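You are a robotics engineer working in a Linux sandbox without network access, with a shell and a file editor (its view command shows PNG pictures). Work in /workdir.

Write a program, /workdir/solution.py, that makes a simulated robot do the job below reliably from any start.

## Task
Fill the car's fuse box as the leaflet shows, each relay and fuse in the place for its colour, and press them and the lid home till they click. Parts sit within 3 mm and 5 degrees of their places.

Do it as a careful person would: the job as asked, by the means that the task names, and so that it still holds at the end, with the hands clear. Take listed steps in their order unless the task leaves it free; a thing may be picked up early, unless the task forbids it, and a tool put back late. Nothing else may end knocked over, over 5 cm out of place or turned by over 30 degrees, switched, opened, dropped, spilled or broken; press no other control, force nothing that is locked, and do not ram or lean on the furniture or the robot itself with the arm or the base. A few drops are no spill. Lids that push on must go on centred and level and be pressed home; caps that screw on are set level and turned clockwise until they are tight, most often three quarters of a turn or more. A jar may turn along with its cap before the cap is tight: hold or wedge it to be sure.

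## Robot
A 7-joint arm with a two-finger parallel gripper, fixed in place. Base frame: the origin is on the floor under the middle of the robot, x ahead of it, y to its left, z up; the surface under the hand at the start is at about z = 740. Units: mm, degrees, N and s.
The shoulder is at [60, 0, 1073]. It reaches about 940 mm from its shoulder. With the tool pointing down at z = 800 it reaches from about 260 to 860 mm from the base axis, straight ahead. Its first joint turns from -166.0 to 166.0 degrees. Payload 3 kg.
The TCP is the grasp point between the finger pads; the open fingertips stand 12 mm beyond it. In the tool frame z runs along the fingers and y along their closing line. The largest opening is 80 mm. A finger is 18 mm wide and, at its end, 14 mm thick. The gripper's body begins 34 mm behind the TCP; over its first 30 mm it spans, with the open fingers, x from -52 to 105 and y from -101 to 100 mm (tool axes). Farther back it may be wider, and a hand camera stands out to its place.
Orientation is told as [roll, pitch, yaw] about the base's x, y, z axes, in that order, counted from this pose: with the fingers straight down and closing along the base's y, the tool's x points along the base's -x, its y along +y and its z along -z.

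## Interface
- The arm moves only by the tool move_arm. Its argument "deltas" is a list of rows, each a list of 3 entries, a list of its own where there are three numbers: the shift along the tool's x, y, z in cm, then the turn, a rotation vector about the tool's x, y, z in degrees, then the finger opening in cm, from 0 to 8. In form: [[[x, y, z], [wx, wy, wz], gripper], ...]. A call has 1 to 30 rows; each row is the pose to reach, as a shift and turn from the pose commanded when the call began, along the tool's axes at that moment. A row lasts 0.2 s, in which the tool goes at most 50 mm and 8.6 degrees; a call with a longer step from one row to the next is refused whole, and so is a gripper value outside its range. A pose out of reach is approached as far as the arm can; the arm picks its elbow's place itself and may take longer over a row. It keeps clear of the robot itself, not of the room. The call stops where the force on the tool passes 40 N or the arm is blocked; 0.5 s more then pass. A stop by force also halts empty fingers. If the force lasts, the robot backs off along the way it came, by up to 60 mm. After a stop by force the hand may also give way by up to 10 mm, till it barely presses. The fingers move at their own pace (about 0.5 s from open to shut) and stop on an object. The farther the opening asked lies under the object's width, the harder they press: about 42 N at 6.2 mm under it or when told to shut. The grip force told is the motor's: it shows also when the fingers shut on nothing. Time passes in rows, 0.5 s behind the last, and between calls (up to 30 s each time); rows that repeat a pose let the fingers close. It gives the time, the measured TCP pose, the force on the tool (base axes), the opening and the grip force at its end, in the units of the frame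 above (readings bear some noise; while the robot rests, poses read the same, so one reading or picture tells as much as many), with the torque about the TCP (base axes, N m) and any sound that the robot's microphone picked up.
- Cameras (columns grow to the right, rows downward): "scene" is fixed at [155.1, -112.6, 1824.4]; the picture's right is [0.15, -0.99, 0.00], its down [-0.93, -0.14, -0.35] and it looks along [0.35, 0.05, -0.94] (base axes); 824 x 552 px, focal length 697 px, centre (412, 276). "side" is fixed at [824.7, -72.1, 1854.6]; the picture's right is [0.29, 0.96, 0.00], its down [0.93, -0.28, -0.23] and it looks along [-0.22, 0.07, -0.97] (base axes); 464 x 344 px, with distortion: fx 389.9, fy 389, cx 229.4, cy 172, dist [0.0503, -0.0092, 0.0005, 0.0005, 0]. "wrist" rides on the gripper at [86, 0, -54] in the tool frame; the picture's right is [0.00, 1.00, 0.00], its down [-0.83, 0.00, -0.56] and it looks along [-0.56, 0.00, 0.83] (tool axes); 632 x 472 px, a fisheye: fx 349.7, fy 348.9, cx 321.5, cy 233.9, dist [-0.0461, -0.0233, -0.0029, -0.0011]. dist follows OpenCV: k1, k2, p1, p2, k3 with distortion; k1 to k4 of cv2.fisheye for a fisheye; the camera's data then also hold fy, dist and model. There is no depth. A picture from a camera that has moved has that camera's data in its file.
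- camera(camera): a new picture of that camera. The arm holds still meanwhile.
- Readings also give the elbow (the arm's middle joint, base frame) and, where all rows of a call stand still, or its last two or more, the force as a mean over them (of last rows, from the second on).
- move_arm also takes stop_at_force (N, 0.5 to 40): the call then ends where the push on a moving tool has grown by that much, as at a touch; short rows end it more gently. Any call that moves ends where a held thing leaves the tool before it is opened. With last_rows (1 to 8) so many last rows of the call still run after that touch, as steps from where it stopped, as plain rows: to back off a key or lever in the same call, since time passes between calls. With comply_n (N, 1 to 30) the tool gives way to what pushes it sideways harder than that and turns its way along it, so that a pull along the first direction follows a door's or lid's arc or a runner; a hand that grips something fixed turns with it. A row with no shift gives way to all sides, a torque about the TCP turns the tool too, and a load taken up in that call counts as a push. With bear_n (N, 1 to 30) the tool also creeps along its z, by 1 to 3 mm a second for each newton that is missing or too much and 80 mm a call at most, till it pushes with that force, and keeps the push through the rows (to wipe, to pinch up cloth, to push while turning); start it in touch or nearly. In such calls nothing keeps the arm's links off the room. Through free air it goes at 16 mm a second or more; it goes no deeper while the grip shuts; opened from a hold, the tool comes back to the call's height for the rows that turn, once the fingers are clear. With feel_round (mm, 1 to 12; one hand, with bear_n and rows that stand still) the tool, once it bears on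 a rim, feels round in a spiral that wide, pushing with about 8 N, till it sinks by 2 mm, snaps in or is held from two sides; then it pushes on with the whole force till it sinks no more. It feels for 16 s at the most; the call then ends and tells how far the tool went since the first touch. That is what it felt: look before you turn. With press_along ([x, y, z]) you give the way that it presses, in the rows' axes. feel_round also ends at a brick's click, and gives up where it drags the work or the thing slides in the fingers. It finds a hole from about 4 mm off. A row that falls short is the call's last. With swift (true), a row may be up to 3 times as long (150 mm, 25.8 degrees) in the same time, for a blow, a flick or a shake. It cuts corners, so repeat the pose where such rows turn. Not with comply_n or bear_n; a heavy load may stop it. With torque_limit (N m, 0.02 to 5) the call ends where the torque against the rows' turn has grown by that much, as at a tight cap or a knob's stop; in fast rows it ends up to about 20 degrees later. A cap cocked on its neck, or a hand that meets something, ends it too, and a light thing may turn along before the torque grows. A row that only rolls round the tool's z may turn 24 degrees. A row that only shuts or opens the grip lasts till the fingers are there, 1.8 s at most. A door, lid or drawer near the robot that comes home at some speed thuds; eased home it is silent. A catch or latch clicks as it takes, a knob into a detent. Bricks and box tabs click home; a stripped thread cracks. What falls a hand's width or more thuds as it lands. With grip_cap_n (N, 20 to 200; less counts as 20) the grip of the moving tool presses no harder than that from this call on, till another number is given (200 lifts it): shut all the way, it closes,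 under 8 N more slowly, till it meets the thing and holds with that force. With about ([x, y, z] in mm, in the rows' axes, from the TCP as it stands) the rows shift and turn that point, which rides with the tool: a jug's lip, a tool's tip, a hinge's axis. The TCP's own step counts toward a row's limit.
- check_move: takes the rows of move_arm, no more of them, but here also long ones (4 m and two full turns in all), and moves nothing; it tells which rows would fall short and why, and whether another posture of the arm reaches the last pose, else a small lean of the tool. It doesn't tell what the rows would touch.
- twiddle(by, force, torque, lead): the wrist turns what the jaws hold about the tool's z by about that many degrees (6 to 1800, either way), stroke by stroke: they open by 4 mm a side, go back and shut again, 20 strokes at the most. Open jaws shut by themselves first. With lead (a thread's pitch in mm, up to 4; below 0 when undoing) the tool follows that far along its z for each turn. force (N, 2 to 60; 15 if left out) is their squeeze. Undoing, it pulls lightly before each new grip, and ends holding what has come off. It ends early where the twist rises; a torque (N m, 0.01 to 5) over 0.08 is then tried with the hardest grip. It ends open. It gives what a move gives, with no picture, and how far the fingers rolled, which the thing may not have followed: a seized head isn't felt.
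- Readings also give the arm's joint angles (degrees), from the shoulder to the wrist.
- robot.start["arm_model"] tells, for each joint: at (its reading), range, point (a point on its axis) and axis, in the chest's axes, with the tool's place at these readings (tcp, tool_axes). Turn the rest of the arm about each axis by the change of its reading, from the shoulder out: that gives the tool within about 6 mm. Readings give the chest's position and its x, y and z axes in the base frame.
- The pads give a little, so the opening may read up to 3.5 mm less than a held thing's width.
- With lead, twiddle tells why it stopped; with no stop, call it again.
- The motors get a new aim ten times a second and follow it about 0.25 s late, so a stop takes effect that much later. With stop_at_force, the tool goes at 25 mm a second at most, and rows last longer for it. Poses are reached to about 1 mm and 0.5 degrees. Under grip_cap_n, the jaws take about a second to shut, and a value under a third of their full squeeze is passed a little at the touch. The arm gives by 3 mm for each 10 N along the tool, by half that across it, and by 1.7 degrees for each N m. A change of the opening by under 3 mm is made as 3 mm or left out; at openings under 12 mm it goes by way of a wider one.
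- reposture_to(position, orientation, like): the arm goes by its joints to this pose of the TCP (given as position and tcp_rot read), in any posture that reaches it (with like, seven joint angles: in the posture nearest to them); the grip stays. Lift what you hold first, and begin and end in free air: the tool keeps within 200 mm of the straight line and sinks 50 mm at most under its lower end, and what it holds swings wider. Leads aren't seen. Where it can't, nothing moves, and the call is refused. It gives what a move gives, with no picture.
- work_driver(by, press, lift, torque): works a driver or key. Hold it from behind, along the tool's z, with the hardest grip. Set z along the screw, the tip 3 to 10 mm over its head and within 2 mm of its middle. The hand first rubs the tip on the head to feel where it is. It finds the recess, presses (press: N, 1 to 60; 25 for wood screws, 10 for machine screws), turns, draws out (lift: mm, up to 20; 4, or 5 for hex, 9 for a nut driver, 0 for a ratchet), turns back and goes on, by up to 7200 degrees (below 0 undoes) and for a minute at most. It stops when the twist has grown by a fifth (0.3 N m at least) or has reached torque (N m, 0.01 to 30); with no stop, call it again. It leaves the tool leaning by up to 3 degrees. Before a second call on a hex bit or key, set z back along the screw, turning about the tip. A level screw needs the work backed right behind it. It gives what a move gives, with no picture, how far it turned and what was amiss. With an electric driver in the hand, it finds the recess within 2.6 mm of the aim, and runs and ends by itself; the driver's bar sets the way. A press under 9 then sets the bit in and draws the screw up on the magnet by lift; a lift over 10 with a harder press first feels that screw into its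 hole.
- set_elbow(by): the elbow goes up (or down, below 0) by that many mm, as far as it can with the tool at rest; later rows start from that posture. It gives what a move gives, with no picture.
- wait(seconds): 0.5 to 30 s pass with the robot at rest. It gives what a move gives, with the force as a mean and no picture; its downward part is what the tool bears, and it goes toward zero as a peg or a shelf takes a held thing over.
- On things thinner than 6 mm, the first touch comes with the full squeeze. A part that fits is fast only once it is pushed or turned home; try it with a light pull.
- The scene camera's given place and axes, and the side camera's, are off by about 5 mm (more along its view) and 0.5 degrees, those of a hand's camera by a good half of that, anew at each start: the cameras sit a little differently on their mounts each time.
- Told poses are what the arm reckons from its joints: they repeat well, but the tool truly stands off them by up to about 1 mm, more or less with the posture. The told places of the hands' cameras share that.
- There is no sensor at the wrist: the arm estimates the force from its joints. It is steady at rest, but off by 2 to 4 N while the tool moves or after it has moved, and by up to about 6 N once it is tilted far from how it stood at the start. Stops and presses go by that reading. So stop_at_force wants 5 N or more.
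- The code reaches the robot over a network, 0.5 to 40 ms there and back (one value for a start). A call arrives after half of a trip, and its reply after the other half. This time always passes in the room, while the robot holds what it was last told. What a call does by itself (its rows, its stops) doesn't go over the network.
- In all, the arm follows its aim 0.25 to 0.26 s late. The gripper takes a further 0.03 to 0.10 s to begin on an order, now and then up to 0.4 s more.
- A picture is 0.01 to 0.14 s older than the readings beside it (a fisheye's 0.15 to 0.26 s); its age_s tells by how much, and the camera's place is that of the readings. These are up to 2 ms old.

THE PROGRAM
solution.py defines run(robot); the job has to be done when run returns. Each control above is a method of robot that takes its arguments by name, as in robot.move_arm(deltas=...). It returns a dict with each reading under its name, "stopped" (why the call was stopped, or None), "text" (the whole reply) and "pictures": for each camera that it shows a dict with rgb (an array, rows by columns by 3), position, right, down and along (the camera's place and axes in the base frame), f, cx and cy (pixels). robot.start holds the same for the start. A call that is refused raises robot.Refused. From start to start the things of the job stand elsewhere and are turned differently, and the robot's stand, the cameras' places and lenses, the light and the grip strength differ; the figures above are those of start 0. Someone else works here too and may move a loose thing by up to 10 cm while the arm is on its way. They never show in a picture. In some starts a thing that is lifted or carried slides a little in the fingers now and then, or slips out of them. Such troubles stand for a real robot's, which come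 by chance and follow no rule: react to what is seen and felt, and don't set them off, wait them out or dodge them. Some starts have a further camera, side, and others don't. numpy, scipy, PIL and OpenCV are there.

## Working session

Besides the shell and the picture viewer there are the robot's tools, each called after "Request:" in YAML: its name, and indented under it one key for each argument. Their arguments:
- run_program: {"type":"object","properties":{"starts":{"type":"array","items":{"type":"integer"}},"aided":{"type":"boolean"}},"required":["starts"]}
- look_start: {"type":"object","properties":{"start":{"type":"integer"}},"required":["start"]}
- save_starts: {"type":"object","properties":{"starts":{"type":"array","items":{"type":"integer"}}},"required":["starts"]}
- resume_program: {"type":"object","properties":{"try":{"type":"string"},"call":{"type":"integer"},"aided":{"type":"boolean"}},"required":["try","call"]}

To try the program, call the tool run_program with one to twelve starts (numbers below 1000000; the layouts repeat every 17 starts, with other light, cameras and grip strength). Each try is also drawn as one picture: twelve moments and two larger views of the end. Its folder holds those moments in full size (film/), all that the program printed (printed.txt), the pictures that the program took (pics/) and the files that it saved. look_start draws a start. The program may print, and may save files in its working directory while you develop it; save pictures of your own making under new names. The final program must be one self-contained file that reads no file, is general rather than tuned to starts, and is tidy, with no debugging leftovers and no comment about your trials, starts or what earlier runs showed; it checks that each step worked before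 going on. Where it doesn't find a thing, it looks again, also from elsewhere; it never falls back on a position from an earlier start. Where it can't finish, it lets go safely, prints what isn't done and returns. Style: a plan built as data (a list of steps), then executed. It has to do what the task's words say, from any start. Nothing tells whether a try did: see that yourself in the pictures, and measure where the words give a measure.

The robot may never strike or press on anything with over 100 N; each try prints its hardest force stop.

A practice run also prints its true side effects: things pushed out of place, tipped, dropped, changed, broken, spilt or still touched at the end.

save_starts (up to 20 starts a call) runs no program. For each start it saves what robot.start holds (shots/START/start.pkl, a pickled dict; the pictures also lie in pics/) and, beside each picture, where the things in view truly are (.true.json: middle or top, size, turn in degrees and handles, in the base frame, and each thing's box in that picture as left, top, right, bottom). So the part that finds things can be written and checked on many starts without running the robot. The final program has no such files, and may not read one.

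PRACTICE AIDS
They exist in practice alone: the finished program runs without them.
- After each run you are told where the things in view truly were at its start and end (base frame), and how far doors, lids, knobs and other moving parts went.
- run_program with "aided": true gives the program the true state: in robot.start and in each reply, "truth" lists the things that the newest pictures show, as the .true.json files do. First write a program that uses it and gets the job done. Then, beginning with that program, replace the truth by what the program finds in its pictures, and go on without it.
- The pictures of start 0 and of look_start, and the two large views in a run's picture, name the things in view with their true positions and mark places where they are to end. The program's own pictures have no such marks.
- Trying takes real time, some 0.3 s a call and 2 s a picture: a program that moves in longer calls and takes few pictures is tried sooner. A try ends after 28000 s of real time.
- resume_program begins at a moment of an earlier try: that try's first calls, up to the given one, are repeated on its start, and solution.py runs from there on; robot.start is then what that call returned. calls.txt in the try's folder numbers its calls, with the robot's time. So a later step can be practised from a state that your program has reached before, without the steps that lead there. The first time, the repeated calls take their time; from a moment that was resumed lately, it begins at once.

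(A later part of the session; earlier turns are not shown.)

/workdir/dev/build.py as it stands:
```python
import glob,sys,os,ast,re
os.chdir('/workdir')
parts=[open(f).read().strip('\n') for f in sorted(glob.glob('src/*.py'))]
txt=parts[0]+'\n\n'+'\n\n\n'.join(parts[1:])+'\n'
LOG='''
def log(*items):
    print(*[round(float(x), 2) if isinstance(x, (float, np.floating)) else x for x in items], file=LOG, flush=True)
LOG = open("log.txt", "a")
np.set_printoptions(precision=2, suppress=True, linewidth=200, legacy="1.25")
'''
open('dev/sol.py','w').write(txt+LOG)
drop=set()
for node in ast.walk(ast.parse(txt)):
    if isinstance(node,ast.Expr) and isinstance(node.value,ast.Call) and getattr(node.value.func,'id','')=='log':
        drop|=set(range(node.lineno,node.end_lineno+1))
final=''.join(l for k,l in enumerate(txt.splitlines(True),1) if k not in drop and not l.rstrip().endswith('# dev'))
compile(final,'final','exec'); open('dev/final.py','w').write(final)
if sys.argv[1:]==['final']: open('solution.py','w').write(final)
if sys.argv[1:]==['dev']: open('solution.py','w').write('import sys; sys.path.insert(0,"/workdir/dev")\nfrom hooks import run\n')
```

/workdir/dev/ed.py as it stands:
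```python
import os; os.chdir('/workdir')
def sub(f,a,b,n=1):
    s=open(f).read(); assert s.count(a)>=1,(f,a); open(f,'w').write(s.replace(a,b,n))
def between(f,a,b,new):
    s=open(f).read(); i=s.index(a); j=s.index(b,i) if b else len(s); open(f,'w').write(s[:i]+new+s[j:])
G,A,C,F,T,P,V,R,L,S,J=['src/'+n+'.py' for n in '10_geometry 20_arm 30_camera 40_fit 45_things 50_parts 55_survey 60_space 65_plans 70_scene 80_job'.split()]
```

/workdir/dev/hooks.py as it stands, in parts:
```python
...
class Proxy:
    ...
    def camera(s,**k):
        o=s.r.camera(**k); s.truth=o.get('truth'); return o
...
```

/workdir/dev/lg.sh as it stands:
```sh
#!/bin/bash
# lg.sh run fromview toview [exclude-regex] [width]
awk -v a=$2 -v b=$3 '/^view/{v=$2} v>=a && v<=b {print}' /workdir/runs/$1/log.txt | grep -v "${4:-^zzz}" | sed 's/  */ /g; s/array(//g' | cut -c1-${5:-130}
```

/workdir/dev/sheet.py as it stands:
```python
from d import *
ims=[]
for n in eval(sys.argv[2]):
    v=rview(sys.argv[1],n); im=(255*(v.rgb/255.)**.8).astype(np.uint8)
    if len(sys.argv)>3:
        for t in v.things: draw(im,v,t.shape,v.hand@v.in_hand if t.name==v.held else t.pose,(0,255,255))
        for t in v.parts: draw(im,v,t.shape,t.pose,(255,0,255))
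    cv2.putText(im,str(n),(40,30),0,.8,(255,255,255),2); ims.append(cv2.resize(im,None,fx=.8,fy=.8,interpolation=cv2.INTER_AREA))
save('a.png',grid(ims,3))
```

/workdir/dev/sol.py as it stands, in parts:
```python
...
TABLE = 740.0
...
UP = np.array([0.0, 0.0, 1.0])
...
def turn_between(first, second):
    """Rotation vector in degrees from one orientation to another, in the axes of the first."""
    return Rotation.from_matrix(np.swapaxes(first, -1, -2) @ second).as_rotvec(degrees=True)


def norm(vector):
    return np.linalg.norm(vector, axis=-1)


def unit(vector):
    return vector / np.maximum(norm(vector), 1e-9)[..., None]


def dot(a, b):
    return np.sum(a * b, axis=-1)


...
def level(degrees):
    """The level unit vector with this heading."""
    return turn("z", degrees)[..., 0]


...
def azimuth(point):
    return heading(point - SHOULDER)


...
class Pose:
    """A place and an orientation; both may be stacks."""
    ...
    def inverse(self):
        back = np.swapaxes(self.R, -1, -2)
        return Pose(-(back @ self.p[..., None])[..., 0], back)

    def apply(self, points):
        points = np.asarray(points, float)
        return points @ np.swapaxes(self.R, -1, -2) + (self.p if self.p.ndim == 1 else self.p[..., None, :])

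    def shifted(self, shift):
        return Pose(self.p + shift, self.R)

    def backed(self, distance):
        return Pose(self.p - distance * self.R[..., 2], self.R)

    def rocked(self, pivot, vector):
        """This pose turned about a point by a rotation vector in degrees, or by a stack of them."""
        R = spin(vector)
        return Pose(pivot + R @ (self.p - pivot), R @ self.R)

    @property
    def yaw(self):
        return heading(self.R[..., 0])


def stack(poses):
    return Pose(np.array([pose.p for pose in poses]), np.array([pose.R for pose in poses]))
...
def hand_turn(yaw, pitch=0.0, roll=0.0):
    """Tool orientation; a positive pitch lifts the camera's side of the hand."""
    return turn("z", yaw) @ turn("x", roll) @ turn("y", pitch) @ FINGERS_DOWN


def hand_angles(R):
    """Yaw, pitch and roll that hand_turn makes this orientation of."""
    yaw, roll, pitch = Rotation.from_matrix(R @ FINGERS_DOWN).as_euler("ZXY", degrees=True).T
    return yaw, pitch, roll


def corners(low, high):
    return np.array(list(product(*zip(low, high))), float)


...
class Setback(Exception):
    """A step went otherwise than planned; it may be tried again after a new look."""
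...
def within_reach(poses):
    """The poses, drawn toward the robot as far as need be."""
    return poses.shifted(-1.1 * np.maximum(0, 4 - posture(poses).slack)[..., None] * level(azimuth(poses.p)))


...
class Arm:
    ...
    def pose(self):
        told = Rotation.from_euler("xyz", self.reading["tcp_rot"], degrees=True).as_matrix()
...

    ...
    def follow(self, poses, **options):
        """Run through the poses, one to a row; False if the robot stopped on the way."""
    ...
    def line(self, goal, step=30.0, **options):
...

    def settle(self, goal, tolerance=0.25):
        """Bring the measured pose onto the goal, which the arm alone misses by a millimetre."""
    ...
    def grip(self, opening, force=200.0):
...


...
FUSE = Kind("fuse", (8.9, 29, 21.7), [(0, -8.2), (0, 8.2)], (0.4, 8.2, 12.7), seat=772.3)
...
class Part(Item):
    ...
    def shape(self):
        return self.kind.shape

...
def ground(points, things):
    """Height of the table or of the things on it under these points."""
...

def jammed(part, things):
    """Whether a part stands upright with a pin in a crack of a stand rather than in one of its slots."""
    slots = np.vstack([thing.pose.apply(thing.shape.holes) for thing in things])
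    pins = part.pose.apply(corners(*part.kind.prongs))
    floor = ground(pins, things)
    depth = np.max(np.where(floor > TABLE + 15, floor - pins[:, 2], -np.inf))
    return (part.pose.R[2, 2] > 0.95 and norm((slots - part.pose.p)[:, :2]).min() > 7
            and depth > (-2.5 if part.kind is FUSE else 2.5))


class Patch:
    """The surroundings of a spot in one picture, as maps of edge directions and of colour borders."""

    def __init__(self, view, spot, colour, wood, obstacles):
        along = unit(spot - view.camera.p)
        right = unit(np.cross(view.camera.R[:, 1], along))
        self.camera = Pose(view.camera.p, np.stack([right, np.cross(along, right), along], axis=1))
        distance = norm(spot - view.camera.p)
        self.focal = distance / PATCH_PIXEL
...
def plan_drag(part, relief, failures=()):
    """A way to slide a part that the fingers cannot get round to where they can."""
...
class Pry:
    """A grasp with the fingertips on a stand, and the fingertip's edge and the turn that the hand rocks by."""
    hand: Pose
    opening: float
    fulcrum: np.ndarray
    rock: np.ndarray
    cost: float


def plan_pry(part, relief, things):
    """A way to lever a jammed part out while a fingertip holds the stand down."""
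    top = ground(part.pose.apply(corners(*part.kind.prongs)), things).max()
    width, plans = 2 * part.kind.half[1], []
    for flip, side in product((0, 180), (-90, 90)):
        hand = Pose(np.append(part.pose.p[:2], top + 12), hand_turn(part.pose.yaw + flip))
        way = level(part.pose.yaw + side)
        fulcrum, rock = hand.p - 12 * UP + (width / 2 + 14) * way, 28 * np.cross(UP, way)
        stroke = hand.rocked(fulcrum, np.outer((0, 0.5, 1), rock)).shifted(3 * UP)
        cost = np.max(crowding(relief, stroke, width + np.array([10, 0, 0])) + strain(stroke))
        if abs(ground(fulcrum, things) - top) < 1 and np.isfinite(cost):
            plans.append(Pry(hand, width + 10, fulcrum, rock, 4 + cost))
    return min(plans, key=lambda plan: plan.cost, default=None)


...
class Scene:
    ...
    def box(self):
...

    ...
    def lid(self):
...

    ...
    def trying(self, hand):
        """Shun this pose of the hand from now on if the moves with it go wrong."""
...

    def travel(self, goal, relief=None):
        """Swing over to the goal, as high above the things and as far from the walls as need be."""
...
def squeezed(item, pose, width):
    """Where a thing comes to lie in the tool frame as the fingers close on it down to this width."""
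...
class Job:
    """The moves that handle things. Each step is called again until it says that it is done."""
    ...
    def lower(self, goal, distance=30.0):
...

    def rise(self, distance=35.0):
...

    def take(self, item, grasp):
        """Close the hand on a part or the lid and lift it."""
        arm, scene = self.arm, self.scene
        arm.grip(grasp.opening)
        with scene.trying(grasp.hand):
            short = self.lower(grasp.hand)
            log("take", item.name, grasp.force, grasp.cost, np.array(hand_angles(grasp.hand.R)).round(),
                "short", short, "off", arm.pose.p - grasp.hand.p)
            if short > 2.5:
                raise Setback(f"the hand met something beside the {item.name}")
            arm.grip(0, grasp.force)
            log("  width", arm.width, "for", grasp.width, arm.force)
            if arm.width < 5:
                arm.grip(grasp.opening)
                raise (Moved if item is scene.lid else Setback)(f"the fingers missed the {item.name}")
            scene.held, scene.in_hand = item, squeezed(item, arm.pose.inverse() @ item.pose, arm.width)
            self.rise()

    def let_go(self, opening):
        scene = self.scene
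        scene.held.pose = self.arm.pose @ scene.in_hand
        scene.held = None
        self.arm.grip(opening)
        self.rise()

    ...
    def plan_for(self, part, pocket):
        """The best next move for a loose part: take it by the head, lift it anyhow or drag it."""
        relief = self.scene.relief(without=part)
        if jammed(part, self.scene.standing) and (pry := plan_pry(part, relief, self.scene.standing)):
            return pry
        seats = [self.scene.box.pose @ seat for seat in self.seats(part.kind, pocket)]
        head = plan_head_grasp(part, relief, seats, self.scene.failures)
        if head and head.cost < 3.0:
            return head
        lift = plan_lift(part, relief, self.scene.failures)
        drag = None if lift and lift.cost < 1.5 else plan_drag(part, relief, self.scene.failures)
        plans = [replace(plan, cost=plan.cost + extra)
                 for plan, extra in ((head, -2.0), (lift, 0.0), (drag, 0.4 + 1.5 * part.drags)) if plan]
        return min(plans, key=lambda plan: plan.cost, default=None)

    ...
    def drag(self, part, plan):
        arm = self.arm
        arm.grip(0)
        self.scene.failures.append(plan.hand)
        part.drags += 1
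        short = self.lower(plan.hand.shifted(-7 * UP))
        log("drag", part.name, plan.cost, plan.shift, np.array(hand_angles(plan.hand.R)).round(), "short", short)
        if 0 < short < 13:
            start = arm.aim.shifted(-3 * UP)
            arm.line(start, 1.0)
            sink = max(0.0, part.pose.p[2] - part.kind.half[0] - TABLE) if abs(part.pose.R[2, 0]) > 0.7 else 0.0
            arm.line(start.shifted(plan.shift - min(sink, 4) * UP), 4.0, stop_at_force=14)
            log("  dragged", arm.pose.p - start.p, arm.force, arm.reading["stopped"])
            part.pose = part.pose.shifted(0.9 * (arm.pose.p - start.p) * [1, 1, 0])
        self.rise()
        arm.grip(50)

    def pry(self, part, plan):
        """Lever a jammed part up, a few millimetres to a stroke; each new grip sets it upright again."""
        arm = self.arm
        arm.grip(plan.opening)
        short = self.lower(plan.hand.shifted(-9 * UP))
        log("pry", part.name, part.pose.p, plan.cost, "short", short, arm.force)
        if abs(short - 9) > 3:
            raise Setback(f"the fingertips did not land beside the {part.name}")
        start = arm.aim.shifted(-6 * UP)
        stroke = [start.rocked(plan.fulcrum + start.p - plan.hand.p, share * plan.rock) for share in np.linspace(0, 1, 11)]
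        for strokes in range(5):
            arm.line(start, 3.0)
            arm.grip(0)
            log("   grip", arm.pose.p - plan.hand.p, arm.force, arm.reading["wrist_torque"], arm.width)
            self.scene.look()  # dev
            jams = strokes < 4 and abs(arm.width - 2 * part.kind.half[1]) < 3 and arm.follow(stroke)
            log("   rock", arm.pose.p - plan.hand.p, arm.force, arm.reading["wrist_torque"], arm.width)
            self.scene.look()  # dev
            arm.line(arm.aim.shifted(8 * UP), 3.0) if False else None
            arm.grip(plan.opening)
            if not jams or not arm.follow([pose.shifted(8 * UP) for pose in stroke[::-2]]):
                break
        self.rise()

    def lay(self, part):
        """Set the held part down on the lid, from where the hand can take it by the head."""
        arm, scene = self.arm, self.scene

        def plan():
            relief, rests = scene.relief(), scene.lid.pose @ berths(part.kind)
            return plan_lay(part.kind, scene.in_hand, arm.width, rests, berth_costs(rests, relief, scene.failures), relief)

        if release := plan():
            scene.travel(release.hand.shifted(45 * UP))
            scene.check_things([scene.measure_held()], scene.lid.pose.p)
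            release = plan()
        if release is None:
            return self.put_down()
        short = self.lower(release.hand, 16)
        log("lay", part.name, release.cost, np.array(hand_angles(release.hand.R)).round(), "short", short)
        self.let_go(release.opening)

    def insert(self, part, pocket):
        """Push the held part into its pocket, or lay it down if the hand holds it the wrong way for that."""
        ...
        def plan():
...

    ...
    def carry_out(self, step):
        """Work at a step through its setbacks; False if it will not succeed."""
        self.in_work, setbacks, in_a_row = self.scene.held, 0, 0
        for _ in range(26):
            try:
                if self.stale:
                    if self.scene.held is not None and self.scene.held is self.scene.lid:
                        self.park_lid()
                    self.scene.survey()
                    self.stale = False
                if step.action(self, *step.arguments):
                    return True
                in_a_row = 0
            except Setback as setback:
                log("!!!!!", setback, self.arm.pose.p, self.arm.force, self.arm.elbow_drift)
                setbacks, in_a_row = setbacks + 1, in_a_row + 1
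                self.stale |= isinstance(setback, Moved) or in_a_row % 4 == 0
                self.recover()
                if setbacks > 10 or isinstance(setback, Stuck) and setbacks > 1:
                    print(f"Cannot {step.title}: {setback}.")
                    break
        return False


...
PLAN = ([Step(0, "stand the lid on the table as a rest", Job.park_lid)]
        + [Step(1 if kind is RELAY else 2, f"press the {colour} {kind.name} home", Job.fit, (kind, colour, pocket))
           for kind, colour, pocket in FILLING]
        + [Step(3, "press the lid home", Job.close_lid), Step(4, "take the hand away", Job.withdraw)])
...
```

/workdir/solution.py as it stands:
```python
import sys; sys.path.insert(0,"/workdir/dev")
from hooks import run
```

```bash
cd /workdir; grep "^view 1[23] " runs/028_start4/log.txt; awk '$2>68 && $2<82' runs/028_start4/calls.txt
```

```text
view 12 [339.7 612.5 849.6] [-134.   -0.    0.] t 70.4 elbow -26 q [  56   38   10   98   -9   45 -155] [   0.   45. -160.]
view 13 [340.3 614.6 775.4] [-135.    1.    0.] t 84.4 elbow -30 q [  57   47   10   96  -12   38 -153] [  -0.   38. -160.]
43 68.6 s move_arm
44 69.7 s set_elbow
45 70.4 s move_arm
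46 70.4 s camera
47 72.0 s move_arm
48 73.3 s move_arm
49 74.0 s move_arm
50 74.7 s move_arm
51 75.4 s move_arm
52 76.1 s move_arm
53 76.8 s move_arm
54 80.2 s move_arm
55 81.6 s move_arm
```

```bash
cd /workdir; cat > dev/mode.py <<'EOF'
def run(robot):
    r=Proxy(robot); arm=Arm(r)
    def truth(tag):
        r.camera(camera='wrist')
        f=[t for t in r.truth if t['name']=='green fuse' and t['centre'][1]<700][0]; s=[t for t in r.truth if t['name']=='fuse stand'][0]
        log(tag,f['centre'],f['yaw'],s['centre'],'hand',arm.pose.p,round(hand_angles(arm.pose.R)[2]),arm.force,round(norm(np.array(arm.reading['wrist_torque'])),2),arm.width); return f
    def cycle(angle,step,back_step,over=0):
        f=truth('--- start')
        if f['centre'][2]<760: return False
        hand=Pose(np.array([*f['centre'][:2],775.0]),hand_turn(f['yaw'])); way=level(f['yaw']-90)
        arm.grip(39); arm.line(hand.shifted(15*UP),10); arm.settle(hand.shifted(15*UP))
        arm.line(arm.aim.shifted(-15*UP),3); start=arm.aim.shifted(-5.5*UP); fulcrum=start.p-12*UP+28.5*way; axis=np.cross(UP,way)
        arm.grip(0); arm.line(start,2)
        arm.follow([start.rocked(fulcrum,a*axis) for a in np.arange(0,angle+.01,step)]); truth('rock')
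        start=Pose(arm.pose.p,arm.aim.R); pin=start.p-22*UP-1*way
        arm.follow([start.rocked(pin,-a*axis) for a in np.arange(0,angle+over+.01,back_step)]); truth('back')
        arm.grip(39); arm.line(Pose(arm.aim.p+30*UP,hand.R),8); return True
    for k in range(6):
        if not cycle(*VARIANT): break
VARIANT=(26,0.4,1)
EOF
```

```text
(no output)
```

Request:
resume_program:
  try: "028_start4"
  call: 46
  aided: true

```text
start 4: the program ran to its end; ended at 129 s after 29 calls; force stops 0; side effects: none; picture: runs/029_start4/film.png
truly, at the start (base frame, mm): fuse box middle [459.0, 528.0, 765.0], turned -117.0 degrees; blue fuse middle [315.0, 739.0, 767.0], turned -45.0 degrees; orange fuse middle [238.0, 661.0, 747.0], turned -146.0 degrees; yellow fuse middle [406.0, 716.0, 747.0], turned -141.0 degrees; green fuse middle [376.0, 766.0, 744.0], turned -176.0 degrees; yellow fuse middle [231.0, 774.0, 749.0], turned 143.0 degrees; red fuse middle [197.0, 683.0, 744.0], turned 19.0 degrees; green fuse middle [338.0, 611.0, 768.0], turned -135.0 degrees; orange fuse middle [381.0, 634.0, 749.0], turned -45.0 degrees; white relay middle [752.0, 238.0, 758.0], turned -40.0 degrees; black relay middle [555.0, 378.0, 750.0], turned 29.0 degrees; blue relay middle [647.0, 457.0, 756.0], turned 135.0 degrees; black relay middle [728.0, 151.0, 750.0], turned 142.0 degrees; green relay middle [651.0, 276.0, 768.0], turned -45.0 degrees; clear lid middle [812.0, 354.0, 779.0], turned 160.0 degrees; fuse stand middle [308.0, 704.0, 751.0], turned -45.0 degrees
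truly, at the end (base frame, mm): fuse box middle [459.0, 528.0, 765.0], turned -117.0 degrees; blue fuse middle [313.0, 744.0, 767.0], turned -46.0 degrees; orange fuse middle [234.0, 660.0, 744.0], turned 22.0 degrees; yellow fuse middle [412.0, 720.0, 744.0], turned -4.0 degrees; green fuse middle [376.0, 766.0, 744.0], turned -176.0 degrees; yellow fuse middle [227.0, 780.0, 744.0], turned -67.0 degrees; red fuse middle [197.0, 683.0, 744.0], turned 19.0 degrees; green fuse middle [376.0, 605.0, 757.0], turned -65.0 degrees; orange fuse middle [383.0, 634.0, 744.0], turned 44.0 degrees; white relay middle [752.0, 238.0, 758.0], turned -40.0 degrees; black relay middle [555.0, 378.0, 750.0], turned 29.0 degrees; blue relay middle [647.0, 457.0, 756.0], turned 135.0 degrees; black relay middle [728.0, 151.0, 750.0], turned 142.0 degrees; green relay middle [651.0, 276.0, 768.0], turned -45.0 degrees; clear lid middle [812.0, 354.0, 779.0], turned 160.0 degrees; fuse stand middle [306.0, 709.0, 751.0], turned -45.0 degrees
```

```bash
cd /workdir; cat runs/029*/log.txt
```

```text
--- start [338.0, 611.0, 768.0] -135.0 [308.0, 704.0, 751.0] hand [339.8 612.7 849.7] 0 [-0.7 -0.1  0.7] 0.16 56.1
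rock [334.0, 618.0, 777.0] -135.0 [306.0, 707.0, 751.0] hand [331.6 619.2 785.7] 23 [1.3 0.1 8.1] 1.49 28.6
back [339.0, 613.0, 775.0] -135.0 [307.0, 707.0, 752.0] hand [338.7 612.  784.5] 0 [ 0.5 -0.4  0.7] 0.14 28.9
--- start [339.0, 613.0, 775.0] -135.0 [307.0, 707.0, 751.0] hand [338.  612.3 814.2] 0 [-0.6 -0.7  0.8] 0.09 38.8
rock [333.0, 620.0, 785.0] -135.0 [306.0, 709.0, 751.0] hand [333.1 620.4 786.5] 25 [-2.2 -0.4  9.7] 0.23 28.6
back [339.0, 614.0, 784.0] -135.0 [306.0, 709.0, 751.0] hand [340.  613.8 785.4] 0 [ 0.9 -0.6  0.3] 0.18 28.6
--- start [376.0, 605.0, 757.0] -65.0 [306.0, 709.0, 751.0] hand [339.8 613.  815.2] 0 [-0.4 -0.3  1. ] 0.32 38.8
```

```bash
cd /workdir; cat > /tmp/e6.py <<'EOF'
import sys; sys.path.insert(0,'/workdir/dev')
from ed import *
between(J,'    def pry(self','    def lay(self','''    def pry(self, part, plan):
        """Lever a jammed part up, slowly so that it does not slide in the pads; keep it if it comes free."""
        arm, scene = self.arm, self.scene
        arm.grip(plan.opening)
        short = self.lower(plan.hand.shifted(-9 * UP))
        log("pry", part.name, part.pose.p, plan.cost, "short", short, arm.force)
        if abs(short - 9) > 3:
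            raise Setback(f"the fingertips did not land beside the {part.name}")
        start = arm.aim.shifted(-5.5 * UP)
        self.close_on(part, plan.opening, 200.0)
        arm.line(start, 2.0)
        fulcrum, idle = plan.fulcrum + start.p - plan.hand.p, arm.torque
        rocked = arm.follow([start.rocked(fulcrum, share * plan.rock) for share in np.linspace(0, 1, 76)])
        log("   rock", arm.pose.p - plan.hand.p, arm.force, idle, arm.torque, dot(arm.torque - idle, unit(plan.rock)), arm.width)
        if rocked and abs(dot(arm.torque - idle, unit(plan.rock))) < 0.4:
            return self.rise()
        start, back = Pose(arm.pose.p, arm.aim.R), arm.aim.R @ turn_between(arm.aim.R, start.R)
        arm.follow([start.rocked(start.p - 22 * UP, share * back) for share in np.linspace(0, 1, 27)])
        self.let_go(plan.opening)

''')
between(J,'    def take(self','    def let_go(','''    def close_on(self, item, opening, force):
        arm, scene = self.arm, self.scene
        arm.grip(0, force)
        log("  width", arm.width, arm.force)
        if arm.width < 5:
            arm.grip(opening)
            raise (Moved if item is scene.lid else Setback)(f"the fingers missed the {item.name}")
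        scene.held, scene.in_hand = item, squeezed(item, arm.pose.inverse() @ item.pose, arm.width)

    def take(self, item, grasp):
        """Close the hand on a part or the lid and lift it."""
        self.arm.grip(grasp.opening)
        with self.scene.trying(grasp.hand):
            short = self.lower(grasp.hand)
            log("take", item.name, grasp.force, grasp.cost, np.array(hand_angles(grasp.hand.R)).round(),
                "short", short, "off", self.arm.pose.p - grasp.hand.p, "width", grasp.width)
            if short > 2.5:
                raise Setback(f"the hand met something beside the {item.name}")
            self.close_on(item, grasp.opening, grasp.force)
            self.rise()

''')
sub(A,'''    @property
    def width(self):''','''    @property
    def torque(self):
        return np.array(self.reading["wrist_torque"], float)

    @property
    def width(self):''')
sub(L,"28 * np.cross(UP, way)","26 * np.cross(UP, way)")
sub(P,'''    return (part.pose.R[2, 2] > 0.95 and norm((slots - part.pose.p)[:, :2]).min() > 7
            and depth > (-2.5 if part.kind is FUSE else 2.5))
''','''    upright = part.pose.R[2, 2]
    if norm((slots - part.pose.p)[:, :2]).min() < 7:
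        return False
    return upright > 0.85 and depth > 2.5 or part.kind is FUSE and upright > 0.95 and depth > -2.5
''')
EOF
python3 /tmp/e6.py; python3 dev/build.py dev; cat > dev/mode.py <<'EOF'
sol.PLAN=[PLAN[0],PLAN[9],PLAN[12]]
EOF
```

```text
(no output)
```

Request:
run_program:
  starts: [21,4,38]
  aided: true

```text
start 21: the program ran to its end; ended at 485 s after 330 calls; force stops 0; side effects: none; picture: runs/030_start21/film.png
truly, at the start (base frame, mm): fuse box middle [459.0, 528.0, 765.0], turned -117.0 degrees; blue fuse middle [315.0, 739.0, 767.0], turned -45.0 degrees; orange fuse middle [238.0, 661.0, 747.0], turned -146.0 degrees; yellow fuse middle [406.0, 716.0, 747.0], turned -141.0 degrees; green fuse middle [376.0, 766.0, 744.0], turned -176.0 degrees; yellow fuse middle [231.0, 774.0, 749.0], turned 143.0 degrees; red fuse middle [197.0, 683.0, 744.0], turned 19.0 degrees; green fuse middle [338.0, 611.0, 768.0], turned -135.0 degrees; orange fuse middle [381.0, 634.0, 749.0], turned -45.0 degrees; white relay middle [752.0, 238.0, 758.0], turned -40.0 degrees; black relay middle [555.0, 378.0, 750.0], turned 29.0 degrees; blue relay middle [647.0, 457.0, 756.0], turned 135.0 degrees; black relay middle [728.0, 151.0, 750.0], turned 142.0 degrees; green relay middle [651.0, 276.0, 768.0], turned -45.0 degrees; clear lid middle [812.0, 354.0, 779.0], turned 160.0 degrees; relay stand middle [704.0, 329.0, 750.0], turned -45.0 degrees
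truly, at the end (base frame, mm): fuse box middle [459.0, 528.0, 765.0], turned -117.0 degrees; blue fuse middle [312.0, 742.0, 767.0], turned -46.0 degrees; orange fuse middle [235.0, 660.0, 747.0], turned -145.0 degrees; yellow fuse middle [409.0, 717.0, 746.0], turned -138.0 degrees; green fuse middle [414.0, 493.0, 789.0], turned -117.0 degrees; yellow fuse middle [228.0, 778.0, 744.0], turned -134.0 degrees; red fuse middle [197.0, 683.0, 744.0], turned 19.0 degrees; green fuse middle [443.0, 548.0, 789.0], turned 63.0 degrees; orange fuse middle [382.0, 632.0, 744.0], turned -127.0 degrees; white relay middle [752.0, 238.0, 758.0], turned -99.0 degrees; black relay middle [555.0, 378.0, 750.0], turned 29.0 degrees; blue relay middle [647.0, 457.0, 756.0], turned 135.0 degrees; black relay middle [728.0, 151.0, 750.0], turned 142.0 degrees; green relay middle [650.0, 276.0, 768.0], turned -45.0 degrees; clear lid middle [407.0, 239.0, 772.0], turned -45.0 degrees; fuse stand middle [305.0, 706.0, 751.0], turned -45.0 degrees
Done.

start 4: the program ran to its end; ended at 807 s after 545 calls; force stops 0; side effects: none; picture: runs/030_start4/film.png
truly, at the start (base frame, mm): fuse box middle [459.0, 528.0, 765.0], turned -117.0 degrees; blue fuse middle [315.0, 739.0, 767.0], turned -45.0 degrees; orange fuse middle [238.0, 661.0, 747.0], turned -146.0 degrees; yellow fuse middle [406.0, 716.0, 747.0], turned -141.0 degrees; green fuse middle [376.0, 766.0, 744.0], turned -176.0 degrees; yellow fuse middle [231.0, 774.0, 749.0], turned 143.0 degrees; red fuse middle [197.0, 683.0, 744.0], turned 19.0 degrees; green fuse middle [338.0, 611.0, 768.0], turned -135.0 degrees; orange fuse middle [381.0, 634.0, 749.0], turned -45.0 degrees;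 white relay middle [752.0, 238.0, 758.0], turned -40.0 degrees; black relay middle [555.0, 378.0, 750.0], turned 29.0 degrees; blue relay middle [647.0, 457.0, 756.0], turned 135.0 degrees; black relay middle [728.0, 151.0, 750.0], turned 142.0 degrees; green relay middle [651.0, 276.0, 768.0], turned -45.0 degrees; clear lid middle [812.0, 354.0, 779.0], turned 160.0 degrees; fuse stand middle [308.0, 704.0, 751.0], turned -45.0 degrees
truly, at the end (base frame, mm): fuse box middle [459.0, 528.0, 765.0], turned -117.0 degrees; blue fuse middle [313.0, 742.0, 767.0], turned -45.0 degrees; orange fuse middle [234.0, 660.0, 744.0], turned 29.0 degrees; yellow fuse middle [409.0, 718.0, 747.0], turned -138.0 degrees; green fuse middle [414.0, 492.0, 789.0], turned -117.0 degrees; yellow fuse middle [229.0, 779.0, 744.0], turned -150.0 degrees; red fuse middle [197.0, 683.0, 744.0], turned 19.0 degrees; green fuse middle [443.0, 548.0, 789.0], turned 63.0 degrees; orange fuse middle [383.0, 632.0, 744.0], turned -133.0 degrees; white relay middle [752.0, 238.0, 758.0], turned -102.0 degrees; black relay middle [555.0, 378.0, 750.0], turned 29.0 degrees; blue relay middle [647.0, 457.0, 756.0], turned 135.0 degrees; black relay middle [728.0, 151.0, 750.0], turned 142.0 degrees; green relay middle [651.0, 276.0, 768.0], turned -45.0 degrees; clear lid middle [404.0, 241.0, 772.0], turned -45.0 degrees; fuse stand middle [306.0, 707.0, 751.0], turned -45.0 degrees
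Done.

start 38: the program ran to its end; ended at 436 s after 283 calls; force stops 0; side effects: none; picture: runs/030_start38/film.png
truly, at the start (base frame, mm): fuse box middle [459.0, 528.0, 765.0], turned -117.0 degrees; blue fuse middle [315.0, 739.0, 767.0], turned -45.0 degrees; orange fuse middle [238.0, 661.0, 747.0], turned -146.0 degrees; yellow fuse middle [406.0, 716.0, 747.0], turned -141.0 degrees; green fuse middle [376.0, 766.0, 744.0], turned -176.0 degrees; yellow fuse middle [231.0, 774.0, 749.0], turned 143.0 degrees; red fuse middle [197.0, 683.0, 744.0], turned 19.0 degrees; green fuse middle [338.0, 611.0, 768.0], turned -135.0 degrees; orange fuse middle [381.0, 634.0, 749.0], turned -45.0 degrees; white relay middle [752.0, 238.0, 758.0], turned -40.0 degrees; black relay middle [555.0, 378.0, 750.0], turned 29.0 degrees; blue relay middle [647.0, 457.0, 756.0], turned 135.0 degrees; black relay middle [728.0, 151.0, 750.0], turned 142.0 degrees; green relay middle [651.0, 276.0, 768.0], turned -45.0 degrees; clear lid middle [812.0, 354.0, 779.0], turned 160.0 degrees; fuse stand middle [308.0, 704.0, 751.0], turned -45.0 degrees
truly, at the end (base frame, mm): fuse box middle [459.0, 528.0, 765.0], turned -117.0 degrees; blue fuse middle [311.0, 740.0, 767.0], turned -44.0 degrees; orange fuse middle [234.0, 660.0, 747.0], turned -142.0 degrees; yellow fuse middle [408.0, 716.0, 747.0], turned -139.0 degrees; green fuse middle [414.0, 492.0, 789.0], turned -117.0 degrees; yellow fuse middle [228.0, 777.0, 744.0], turned -175.0 degrees; red fuse middle [197.0, 683.0, 744.0], turned 19.0 degrees; green fuse middle [443.0, 548.0, 789.0], turned 63.0 degrees; orange fuse middle [385.0, 629.0, 744.0], turned -83.0 degrees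; white relay middle [752.0, 238.0, 758.0], turned -100.0 degrees; black relay middle [555.0, 378.0, 750.0], turned 29.0 degrees; blue relay middle [647.0, 457.0, 756.0], turned 135.0 degrees; black relay middle [728.0, 151.0, 750.0], turned 142.0 degrees; green relay middle [651.0, 276.0, 768.0], turned -45.0 degrees; clear lid middle [405.0, 240.0, 772.0], turned -45.0 degrees; fuse stand middle [305.0, 705.0, 751.0], turned -45.0 degrees
Done.
```

```bash
cd /workdir; for s in 21 4 38; do echo == $s; dev/lg.sh 030_start$s 11 140 'push\|^check\|^search\|^view\|^elbow\|touch\|  box\|held lid' 150 | awk '/^pry/{f=1} f' | head -24; done
```

```text
== 21
pry green fuse [338.48 610.65 774.86] 4.0 short 8.7 [-1.1 -0.9 0.4]
 width 28.8 [-1.2 -0.7 -0.5]
 rock [-5.88 7.95 10.2 ] [-1.6 -4.1 8.9] [0.32 0.12 0.17] [1.03 0.36 0.2 ] -0.67 28.6
measure green fuse 2 0.59 [339.4 611.59 781.72] [ 0.09 -0.02 -2.14] [ 0. -0. 1.]
pry green fuse [339.4 611.59 781.72] 4.0 short 9.0 [-2. -1.3 0.8]
 width 28.8 [-2.2 -0.3 -0.1]
 rock [-5.5 7.51 11. ] [-1.2 -2.2 9.8] [0.27 0.01 0.03] [ 0.38 -0.18 -0.1 ] 0.06 28.6
 held green fuse 0.79 [-0.26 0.44 -4.34] [0.14 0.44 2.49] [-0.69 0.78 0.62] 0.13
lay green fuse 1.5 [46. -1. -1.] short 0.0
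measure green fuse 2 0.61 [342.13 275.91 792.8 ] [-14.05 -13.79 -19.14] [-1. -0. -0.]
take green fuse 200.0 0.1 [46. 0. 0.] short 0.0 off [ 0.07 0.09 -0.05] width 29.0
 width 28.3 [-1.1 -1.3 0.8]
 held green fuse 0.72 [0.42 0.23 6.39] [ 0.3 0.23 -1.12] [0.15 1.59 0.11] 0.0
lay green fuse 0.49 [135. -2. 0.] short 0.0
measure green fuse 2 0.78 [477.65 209.31 792.4 ] [-0.47 0.07 -1.8 ] [-1. -0. -0.]
take green fuse 200.0 0.78 [-45. 84. 0.] short 0.0 off [ 0.56 -0.13 0.8 ] width 29.0
 width 28.5 [ 0.6 -4.9 -0.1]
 held green fuse 0.79 [-7.24 0.14 11.17] [-0.51 0.14 0.34] [ 0.3 -0.82 0.21] 0.0
 held green fuse 0.75 [-6.59 -0.05 10.28] [ 0.65 -0.19 -0.89] [-0.36 -0.67 -0.5 ] 0.0
insert green fuse [63. -6. 0.] [439.09 540.83 806.38]
 press [-0.09 0.07 -0.68] [-0.4 0.8 9.4] 28.3 ['snap'] None
===== press the green fuse home
measure green fuse 2 0.69 [382.81 765.88 745.29] [-0.25 -0.15 0.91] [-1. -0. 0.]
measure yellow fuse 2 0.69 [413.24 720.73 746.53] [2.22 1.87 0.32] [-0.99 0.02 -0.15]
== 4
pry green fuse [339.49 611.74 774.46] 4.0 short 9.7 [-1.5 -0.2 1.3]
 width 28.9 [-1.7 0.3 1. ]
 rock [-5.49 8.06 10.8 ] [2.1 0.3 8.4] [-0.05 -0.07 -0.08] [ 0.97 1.11 -0.23] -1.56 28.6
measure green fuse 2 0.5 [340.89 613.09 781.75] [-0.71 -0.91 -1.3 ] [0. 0. 1.]
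pry green fuse [340.89 613.09 781.75] 4.0 short 9.3 [-1.8 -1.2 1.2]
 width 28.6 [-1.9 -0.2 2.6]
 rock [-4.89 6.31 11.4 ] [ 0.6 -1.3 12.4] [ 0.13 -0.05 -0.12] [ 0.2 0.33 -0.24] -0.33 28.6
 held green fuse 0.72 [ 0.27 0.33 -5.81] [0.28 0.33 0.44] [-0.11 -0.98 1.85] 0.0
lay green fuse 1.5 [47. 1. -0.] short 0.96
measure green fuse 2 0.27 [349.49 285.53 792.86] [ -3.96 -5.53 -19.75] [-0.96 0.26 -0.12]
!!!!! the green fuse was not where it had been [ 414.3 185.3 1042.7] [ 0.8 -0.3 0.9] -51.12
measure green fuse 2 0.67 [340.38 276.97 792.63] [-0.03 -0.48 0.41] [-1. 0. 0.]
take green fuse 200.0 0.1 [46. 0. 0.] short 0.0 off [-0.18 0.63 0.2 ] width 29.0
 width 28.6 [-0.5 -1.6 4.1]
 held green fuse 0.6 [ 2.17 -0.63 6.65] [ 1.71 -0.63 -1.13] [0.2 1.42 0.1 ] 0.03
lay green fuse 0.41 [135. -1. 0.] short 0.0
measure green fuse 2 0.73 [474.55 212.3 792.88] [-0.8 1.12 -1.22] [-1. 0. 0.]
take green fuse 200.0 0.99 [-44. 78. 0.] short 0.0 off [-0.48 0.18 0.22] width 29.0
 width 28.6 [-0.3 -2.4 1.6]
 held green fuse 0.71 [-6.65 -0.34 11.75] [-1.67 -0.34 0.71] [ 0.14 0.57 -0.9 ] 0.0
 held green fuse 0.69 [-6.27 -0.18 11.75] [0.38 0.15 0.01] [-0.1 -2.55 0.44] 0.01
insert green fuse [ 62. -12. 0.] [439.53 541.35 806.09]
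 press [-0.03 0.15 -0.79] [ 2.4 5.7 14.5] 28.6 ['snap'] None
===== press the green fuse home
== 38
pry green fuse [339.2 611.19 774.9 ] 4.0 short 9.2 [-0.4 -0.9 0.6]
 width 28.7 [0.1 1. 1.1]
 rock [-5.2 7.21 10.1 ] [-0.3 -1.1 8.6] [-0.13 0.36 0.26] [0.82 1.07 0.03] -1.17 28.6
measure green fuse 2 0.71 [339.26 609.16 782.72] [-1.29 -1.58 -0.09] [0. 0. 1.]
pry green fuse [339.26 609.16 782.72] 4.0 short 9.3 [ 0.4 -0.1 1.7]
 width 28.6 [0.2 0.7 0.3]
 rock [-5.66 6.84 11.5 ] [ 2.2 -2.5 9.5] [-0.3 0.17 -0.02] [ 0.02 0.41 -0.1 ] -0.4 28.6
 held green fuse 0.8 [-1.99 -0.31 -6.1 ] [-1.76 -0.31 1.32] [0.59 2.65 0.07] 0.0
lay green fuse 1.5 [45. -3. 1.] short 0.33
measure green fuse 2 0.75 [468.31 200.08 793.12] [ 11.64 11.76 -18.85] [-1. -0. -0.]
take green fuse 200.0 2.31 [45. 72. 0.] short 0.0 off [ 0.1 -0.03 0.28] width 29.0
 width 28.2 [-0.2 0.9 -0.3]
 held green fuse 0.75 [-4.36 0.37 12.47] [-0.74 0.37 -0.06] [-0.54 -0.89 0.3 ] 0.0
 held green fuse 0.75 [-4.2 -0.52 12.14] [ 0.16 -0.9 -0.33] [-0.08 -1.31 -0.06] 0.0
insert green fuse [ 63. -17. -1.] [440.15 541.47 806.9 ]
 press [-0.85 0.23 -0.9 ] [ 0.4 3.9 16.1] 28.2 ['snap'] None
===== press the green fuse home
measure green fuse 2 0.69 [383.39 766.45 745.61] [-0.94 0.06 1.16] [-1. 0. 0.]
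measure yellow fuse 2 0.68 [413.35 720.54 746.65] [1.24 1.35 0.3 ] [-0.99 -0. -0.14]
drag green fuse 3.98 [12.86 15.32 0. ] [ 75. -22. 8.] short 0.0
measure green fuse 2 0.17 [371.95 766.49 757.69] [-11.44 0.04 12.08] [-0.84 -0.31 0.45]
!!!!! the green fuse was not where it had been [261.8 762.8 974. ] [-1. 0.9 0.7] 36.68
measure green fuse 2 0.74 [442.35 759.47 745.39] [-0.28 0.44 0.32] [-1. -0. -0.]
measure yellow fuse 2 0.74 [413.56 720.74 746.9 ] [0.21 0.2 0.25] [-0.99 0. -0.15]
```

```bash
cd /workdir; dev/lg.sh 030_start4 11 140 'push\|^check\|^search\|^view\|^elbow\|touch\|  box\|held lid\|width 2\|measure yel' 150 | awk '/^=====/{n++} n>=2 || (n==1 && 0)' | tail -n +18 | head -70
```

```text
 dragged [ 14.1 -12.4 2.6] [-2.4 1.7 5.1] None
measure green fuse 2 0.62 [392.74 777.11 745.45] [ 2.94 -2.56 0.11] [-1. -0. -0.]
drag green fuse 15.64 [-12.86 15.32 0. ] [-120. 22. -8.] short 0.0
measure green fuse 2 0.63 [391.9 776.41 744.9 ] [-0.84 -0.7 -0.55] [-1. -0. -0.]
drag green fuse 18.68 [-12.86 15.32 0. ] [-120. 22. -8.] short 6.73
 dragged [-11.7 14.9 2.9] [ 1.7 -0.4 8.1] None
measure green fuse 2 0.66 [379.44 791.59 744.92] [-1.93 1.78 0.02] [-1. -0. -0.]
drag green fuse 20.48 [ 12.86 -15.32 0. ] [-120. 22. -8.] short 6.81
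 dragged [ 12.1 -14.9 2.8] [-1. 0.8 8.3] None
measure green fuse 2 0.63 [393.1 776.72 745.1 ] [ 2.77 -1.47 0.18] [-1. -0. -0.]
drag green fuse 21.1 [-15.32 12.86 0. ] [-135. 22. -8.] short 6.63
 dragged [-14.5 11.9 2.9] [ 1.2 -2.5 8.6] None
measure green fuse 2 0.66 [377.91 789.15 744.8 ] [-2.14 1.73 -0.29] [-1. -0. -0.]
drag green fuse 22.14 [18.79 -6.84 0. ] [ 75. -22. -8.] short 6.93
 dragged [18.5 -6.5 3.1] [-2.3 0.8 6.8] None
measure green fuse 2 0.67 [394.89 781.43 745.05] [ 0.33 -1.87 0.25] [-1. -0. -0.]
drag green fuse 24.32 [20. 0. 0.] [-120. 32. 0.] short 7.05
 dragged [19.2 -0.6 2.5] [-2.1 -1.6 7.8] None
measure green fuse 2 0.64 [415.17 781.09 744.91] [ 3. 0.2 -0.14] [-1. -0. -0.]
take green fuse 200.0 4.74 [-146. 30. 0.] short 0.0 off [-0.41 -0.33 0.21] width 40.41
 width 34.7 [ 0.7 -0.8 0.5]
 held green fuse 0.34 [-2.64 0.11 11.77] [-0.84 -0.65 -0.11] [-0.57 -1.62 -0.61] 0.0
lay green fuse 0.07 [151. 32. -1.] short 0.0
measure green fuse 2 0.72 [434.49 169.42 792.88] [0.03 1.08 0.41] [-1. 0. 0.]
 held green fuse 0.75 [-6.55 -0.22 11.59] [-1.58 -0.22 0.21] [ 0.71 -0.51 -0.18] 0.0
 held green fuse 0.6 [-5.9 0.01 11.55] [ 0.65 0.23 -0.04] [-0.25 -1.44 0.31] 0.0
insert green fuse [ 63. -12. 1.] [411.39 485.91 806.02]
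 press [-0.29 -0.01 -0.82] [ 2. 2.9 12.4] 28.6 ['snap'] None
```

```bash
cd /workdir; export OMP_NUM_THREADS=1 OPENBLAS_NUM_THREADS=1; awk '/^view/{v=$2} /^drag|^=====|^!!!/{print v": "$0}' runs/030_start4/log.txt | cut -c1-120; cd dev; cat wmap.py; python3 sheet.py 030_start4 "[3,31,32]"
```

```text
: ===== stand the lid on the table as a rest
14: ===== press the green fuse home
25: !!!!! the green fuse was not where it had been [ 414.3  185.3 1042.7] [ 0.8 -0.3  0.9] -51.12
32: ===== press the green fuse home
34: drag green fuse 4.1 [12.86 15.32  0.  ] [-135.   22.   -8.] short 6.66
36: drag green fuse 5.45 [20.  0.  0.] [-120.   32.    0.] short 0.0
38: drag green fuse 7.67 [-18.79   6.84   0.  ] [ 75. -22.   0.] short 6.48
40: drag green fuse 8.85 [ 15.32 -12.86   0.  ] [-120.   22.   -8.] short 0.0
42: drag green fuse 10.51 [ 17.32 -10.     0.  ] [ 75. -22.   0.] short 0.0
44: drag green fuse 12.46 [ 15.32 -12.86   0.  ] [-135.   22.   -8.] short 0.0
46: drag green fuse 14.31 [ 15.32 -12.86   0.  ] [ 75. -22.   8.] short 6.49
48: drag green fuse 15.64 [-12.86  15.32   0.  ] [-120.   22.   -8.] short 0.0
50: drag green fuse 18.68 [-12.86  15.32   0.  ] [-120.   22.   -8.] short 6.73
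52: drag green fuse 20.48 [ 12.86 -15.32   0.  ] [-120.   22.   -8.] short 6.81
54: drag green fuse 21.1 [-15.32  12.86   0.  ] [-135.   22.   -8.] short 6.63
56: drag green fuse 22.14 [18.79 -6.84  0.  ] [ 75. -22.  -8.] short 6.93
58: drag green fuse 24.32 [20.  0.  0.] [-120.   32.    0.] short 7.05
from d import *
import glob
ims=[]
for run in sys.argv[1:]:
    f=sorted(glob.glob(f'/workdir/runs/{run}/world*.pkl'))[0]; S,T,P=pickle.load(open(f,'rb')); n=int(f[-7:-4])
    V=[rview(run,k) for k in range(max(0,n-11),n)]
    g=S.grid; tot=0; W=1e-9
    for v in V:
        a,w=g.picture(v,TABLE); w=np.sqrt(w); tot=tot+a*w[...,None]; W=W+w
    a=np.ascontiguousarray(tot/W[...,None]*.8+np.dstack([S.heights*.3,S.taken*20,S.heights*.5]))
    cv2.polylines(a,[np.int32(g.cells(S.table.apply(np.array([[1,1,0],[1,-1,0],[-1,-1,0],[-1,1,0]])*np.append(S.half,0))))],True,(0,255,0),1)
    for nm,p,R,sc,_ in P: cv2.circle(a,tuple(np.int32(g.cells(p)).tolist()),5,(255,255,255) if sc>.4 else (255,0,0),1)
    a=np.ascontiguousarray(a[::-1]); cv2.putText(a,run,(5,15),0,.5,(255,255,255),1); ims.append(a)
save('a.png',grid(ims,min(4,len(ims))))
```

View /workdir/v/a.png

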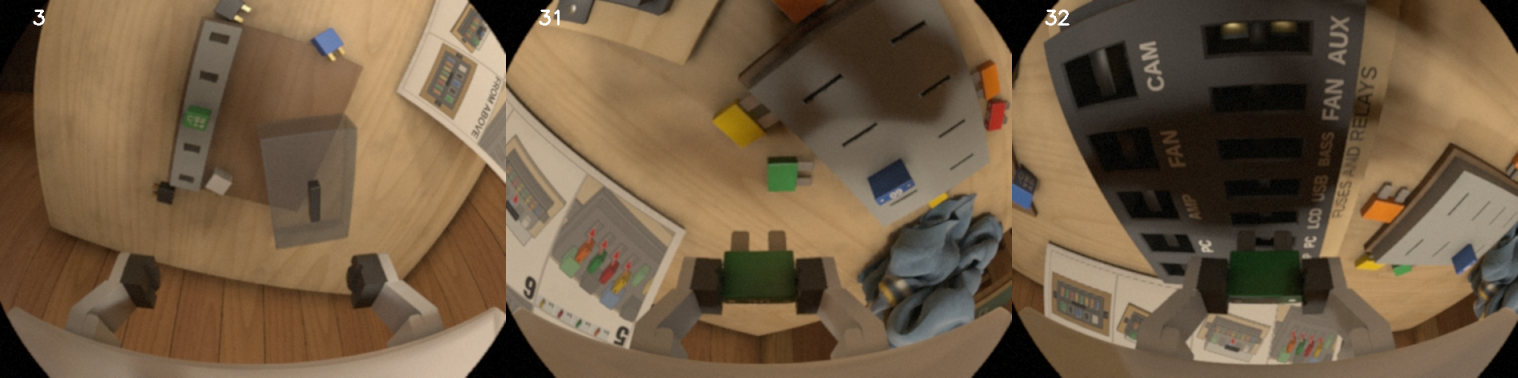

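```bash
cd /workdir; cat > /tmp/e7.py <<'EOF'
import sys; sys.path.insert(0,'/workdir/dev')
from ed import *
between(P,'def jammed(','class Patch:','''def jam_depth(part, things):
    """How deep an upright part has a pin in a crack of a stand, outside of its slots; None if it has not."""
    slots = np.vstack([thing.pose.apply(thing.shape.holes) for thing in things])
    pins = part.pose.apply(corners(*part.kind.prongs))
    floor, upright = ground(pins, things), part.pose.R[2, 2]
    depth = np.max(np.where(floor > TABLE + 15, floor - pins[:, 2], -np.inf))
    jammed = upright > 0.85 and depth > 2.5 or part.kind is FUSE and upright > 0.95 and depth > -2.5
    return depth if jammed and norm((slots - part.pose.p)[:, :2]).min() > 7 else None


''')
sub(J,'''        if jammed(part, self.scene.standing) and (pry := plan_pry(part, relief, self.scene.standing)):
''','''        if pry := plan_pry(part, relief, self.scene.standing):
''')
sub(L,'''    rock: np.ndarray
    cost: float
''','''    rock: np.ndarray
    depth: float
    cost: float
''')
sub(L,'''    """A way to lever a jammed part out while a fingertip holds the stand down."""
''','''    """If the part is jammed, a way to lever it out while a fingertip holds the stand down."""
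    if (depth := jam_depth(part, things)) is None:
        return None
''')
sub(L,'fulcrum, rock, 4 + cost','fulcrum, rock, depth, 4 + cost')
sub(J,'if rocked and abs(dot(arm.torque - idle, unit(plan.rock))) < 0.4:','if rocked and plan.depth < 8 and abs(dot(arm.torque - idle, unit(plan.rock))) < 0.52:')
sub(J,'short = self.lower(plan.hand.shifted(-7 * UP))','short = self.lower(plan.hand.shifted(-11 * UP))')
sub(J,'if 0 < short < 13:','if 0 < short < 17:')
sub(J,'''        drag = None if lift and lift.cost < 1.5 else plan_drag(part, relief, self.scene.failures)
''','''        drag = None if lift and lift.cost < 1.5 or part.drags > 5 else plan_drag(part, relief, self.scene.failures)
''')
sub(J,'''        self.in_work, setbacks, in_a_row = self.scene.held, 0, 0
''','''        self.in_work, setbacks, in_a_row = self.scene.held, 0, 0
        for part in self.scene.loose:
            part.drags = 0
''')
EOF
python3 /tmp/e7.py; python3 dev/build.py dev; cat > dev/chaos.py <<'EOF'
_take=Job.take; DROPPED=set(); RNG=[]
def take(self,item,grasp):
    _take(self,item,grasp); sc=self.scene; arm=self.arm
    if not RNG: RNG.append(np.random.default_rng(int(abs(sc.box.pose.p[0]*1000))+SEED))
    rng=RNG[0]
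    if item is sc.lid or item in DROPPED or rng.random()>RATE: return
    DROPPED.add(item); u=rng.random()
    if u<0.45: p=sc.box.pose.apply(rng.uniform(-1,1,3)*[100,70,0]); z=845
    elif u<0.6: p=sc.lid.pose.apply(rng.uniform(-1,1,3)*[100,70,0]); z=860
    else: p=item.pose.p+(sc.box.pose.p-item.pose.p)*rng.uniform(0,1)+rng.normal(size=3)*25; z=850
    p=np.append(p[:2],z); goal=within_reach(Pose(p,hand_turn(azimuth(p)+rng.uniform(-40,100),rng.uniform(-10,30))))
    sc.travel(goal); log('CHAOS drop',item.name,goal.p); arm.grip(70); arm.grip(0); raise Setback('chaos')
Job.take=take
EOF
cat > dev/mode.py <<'EOF'
SEED=1; RATE=0.5
exec(open('/workdir/dev/chaos.py').read())
EOF
```

```text
(no output)
```

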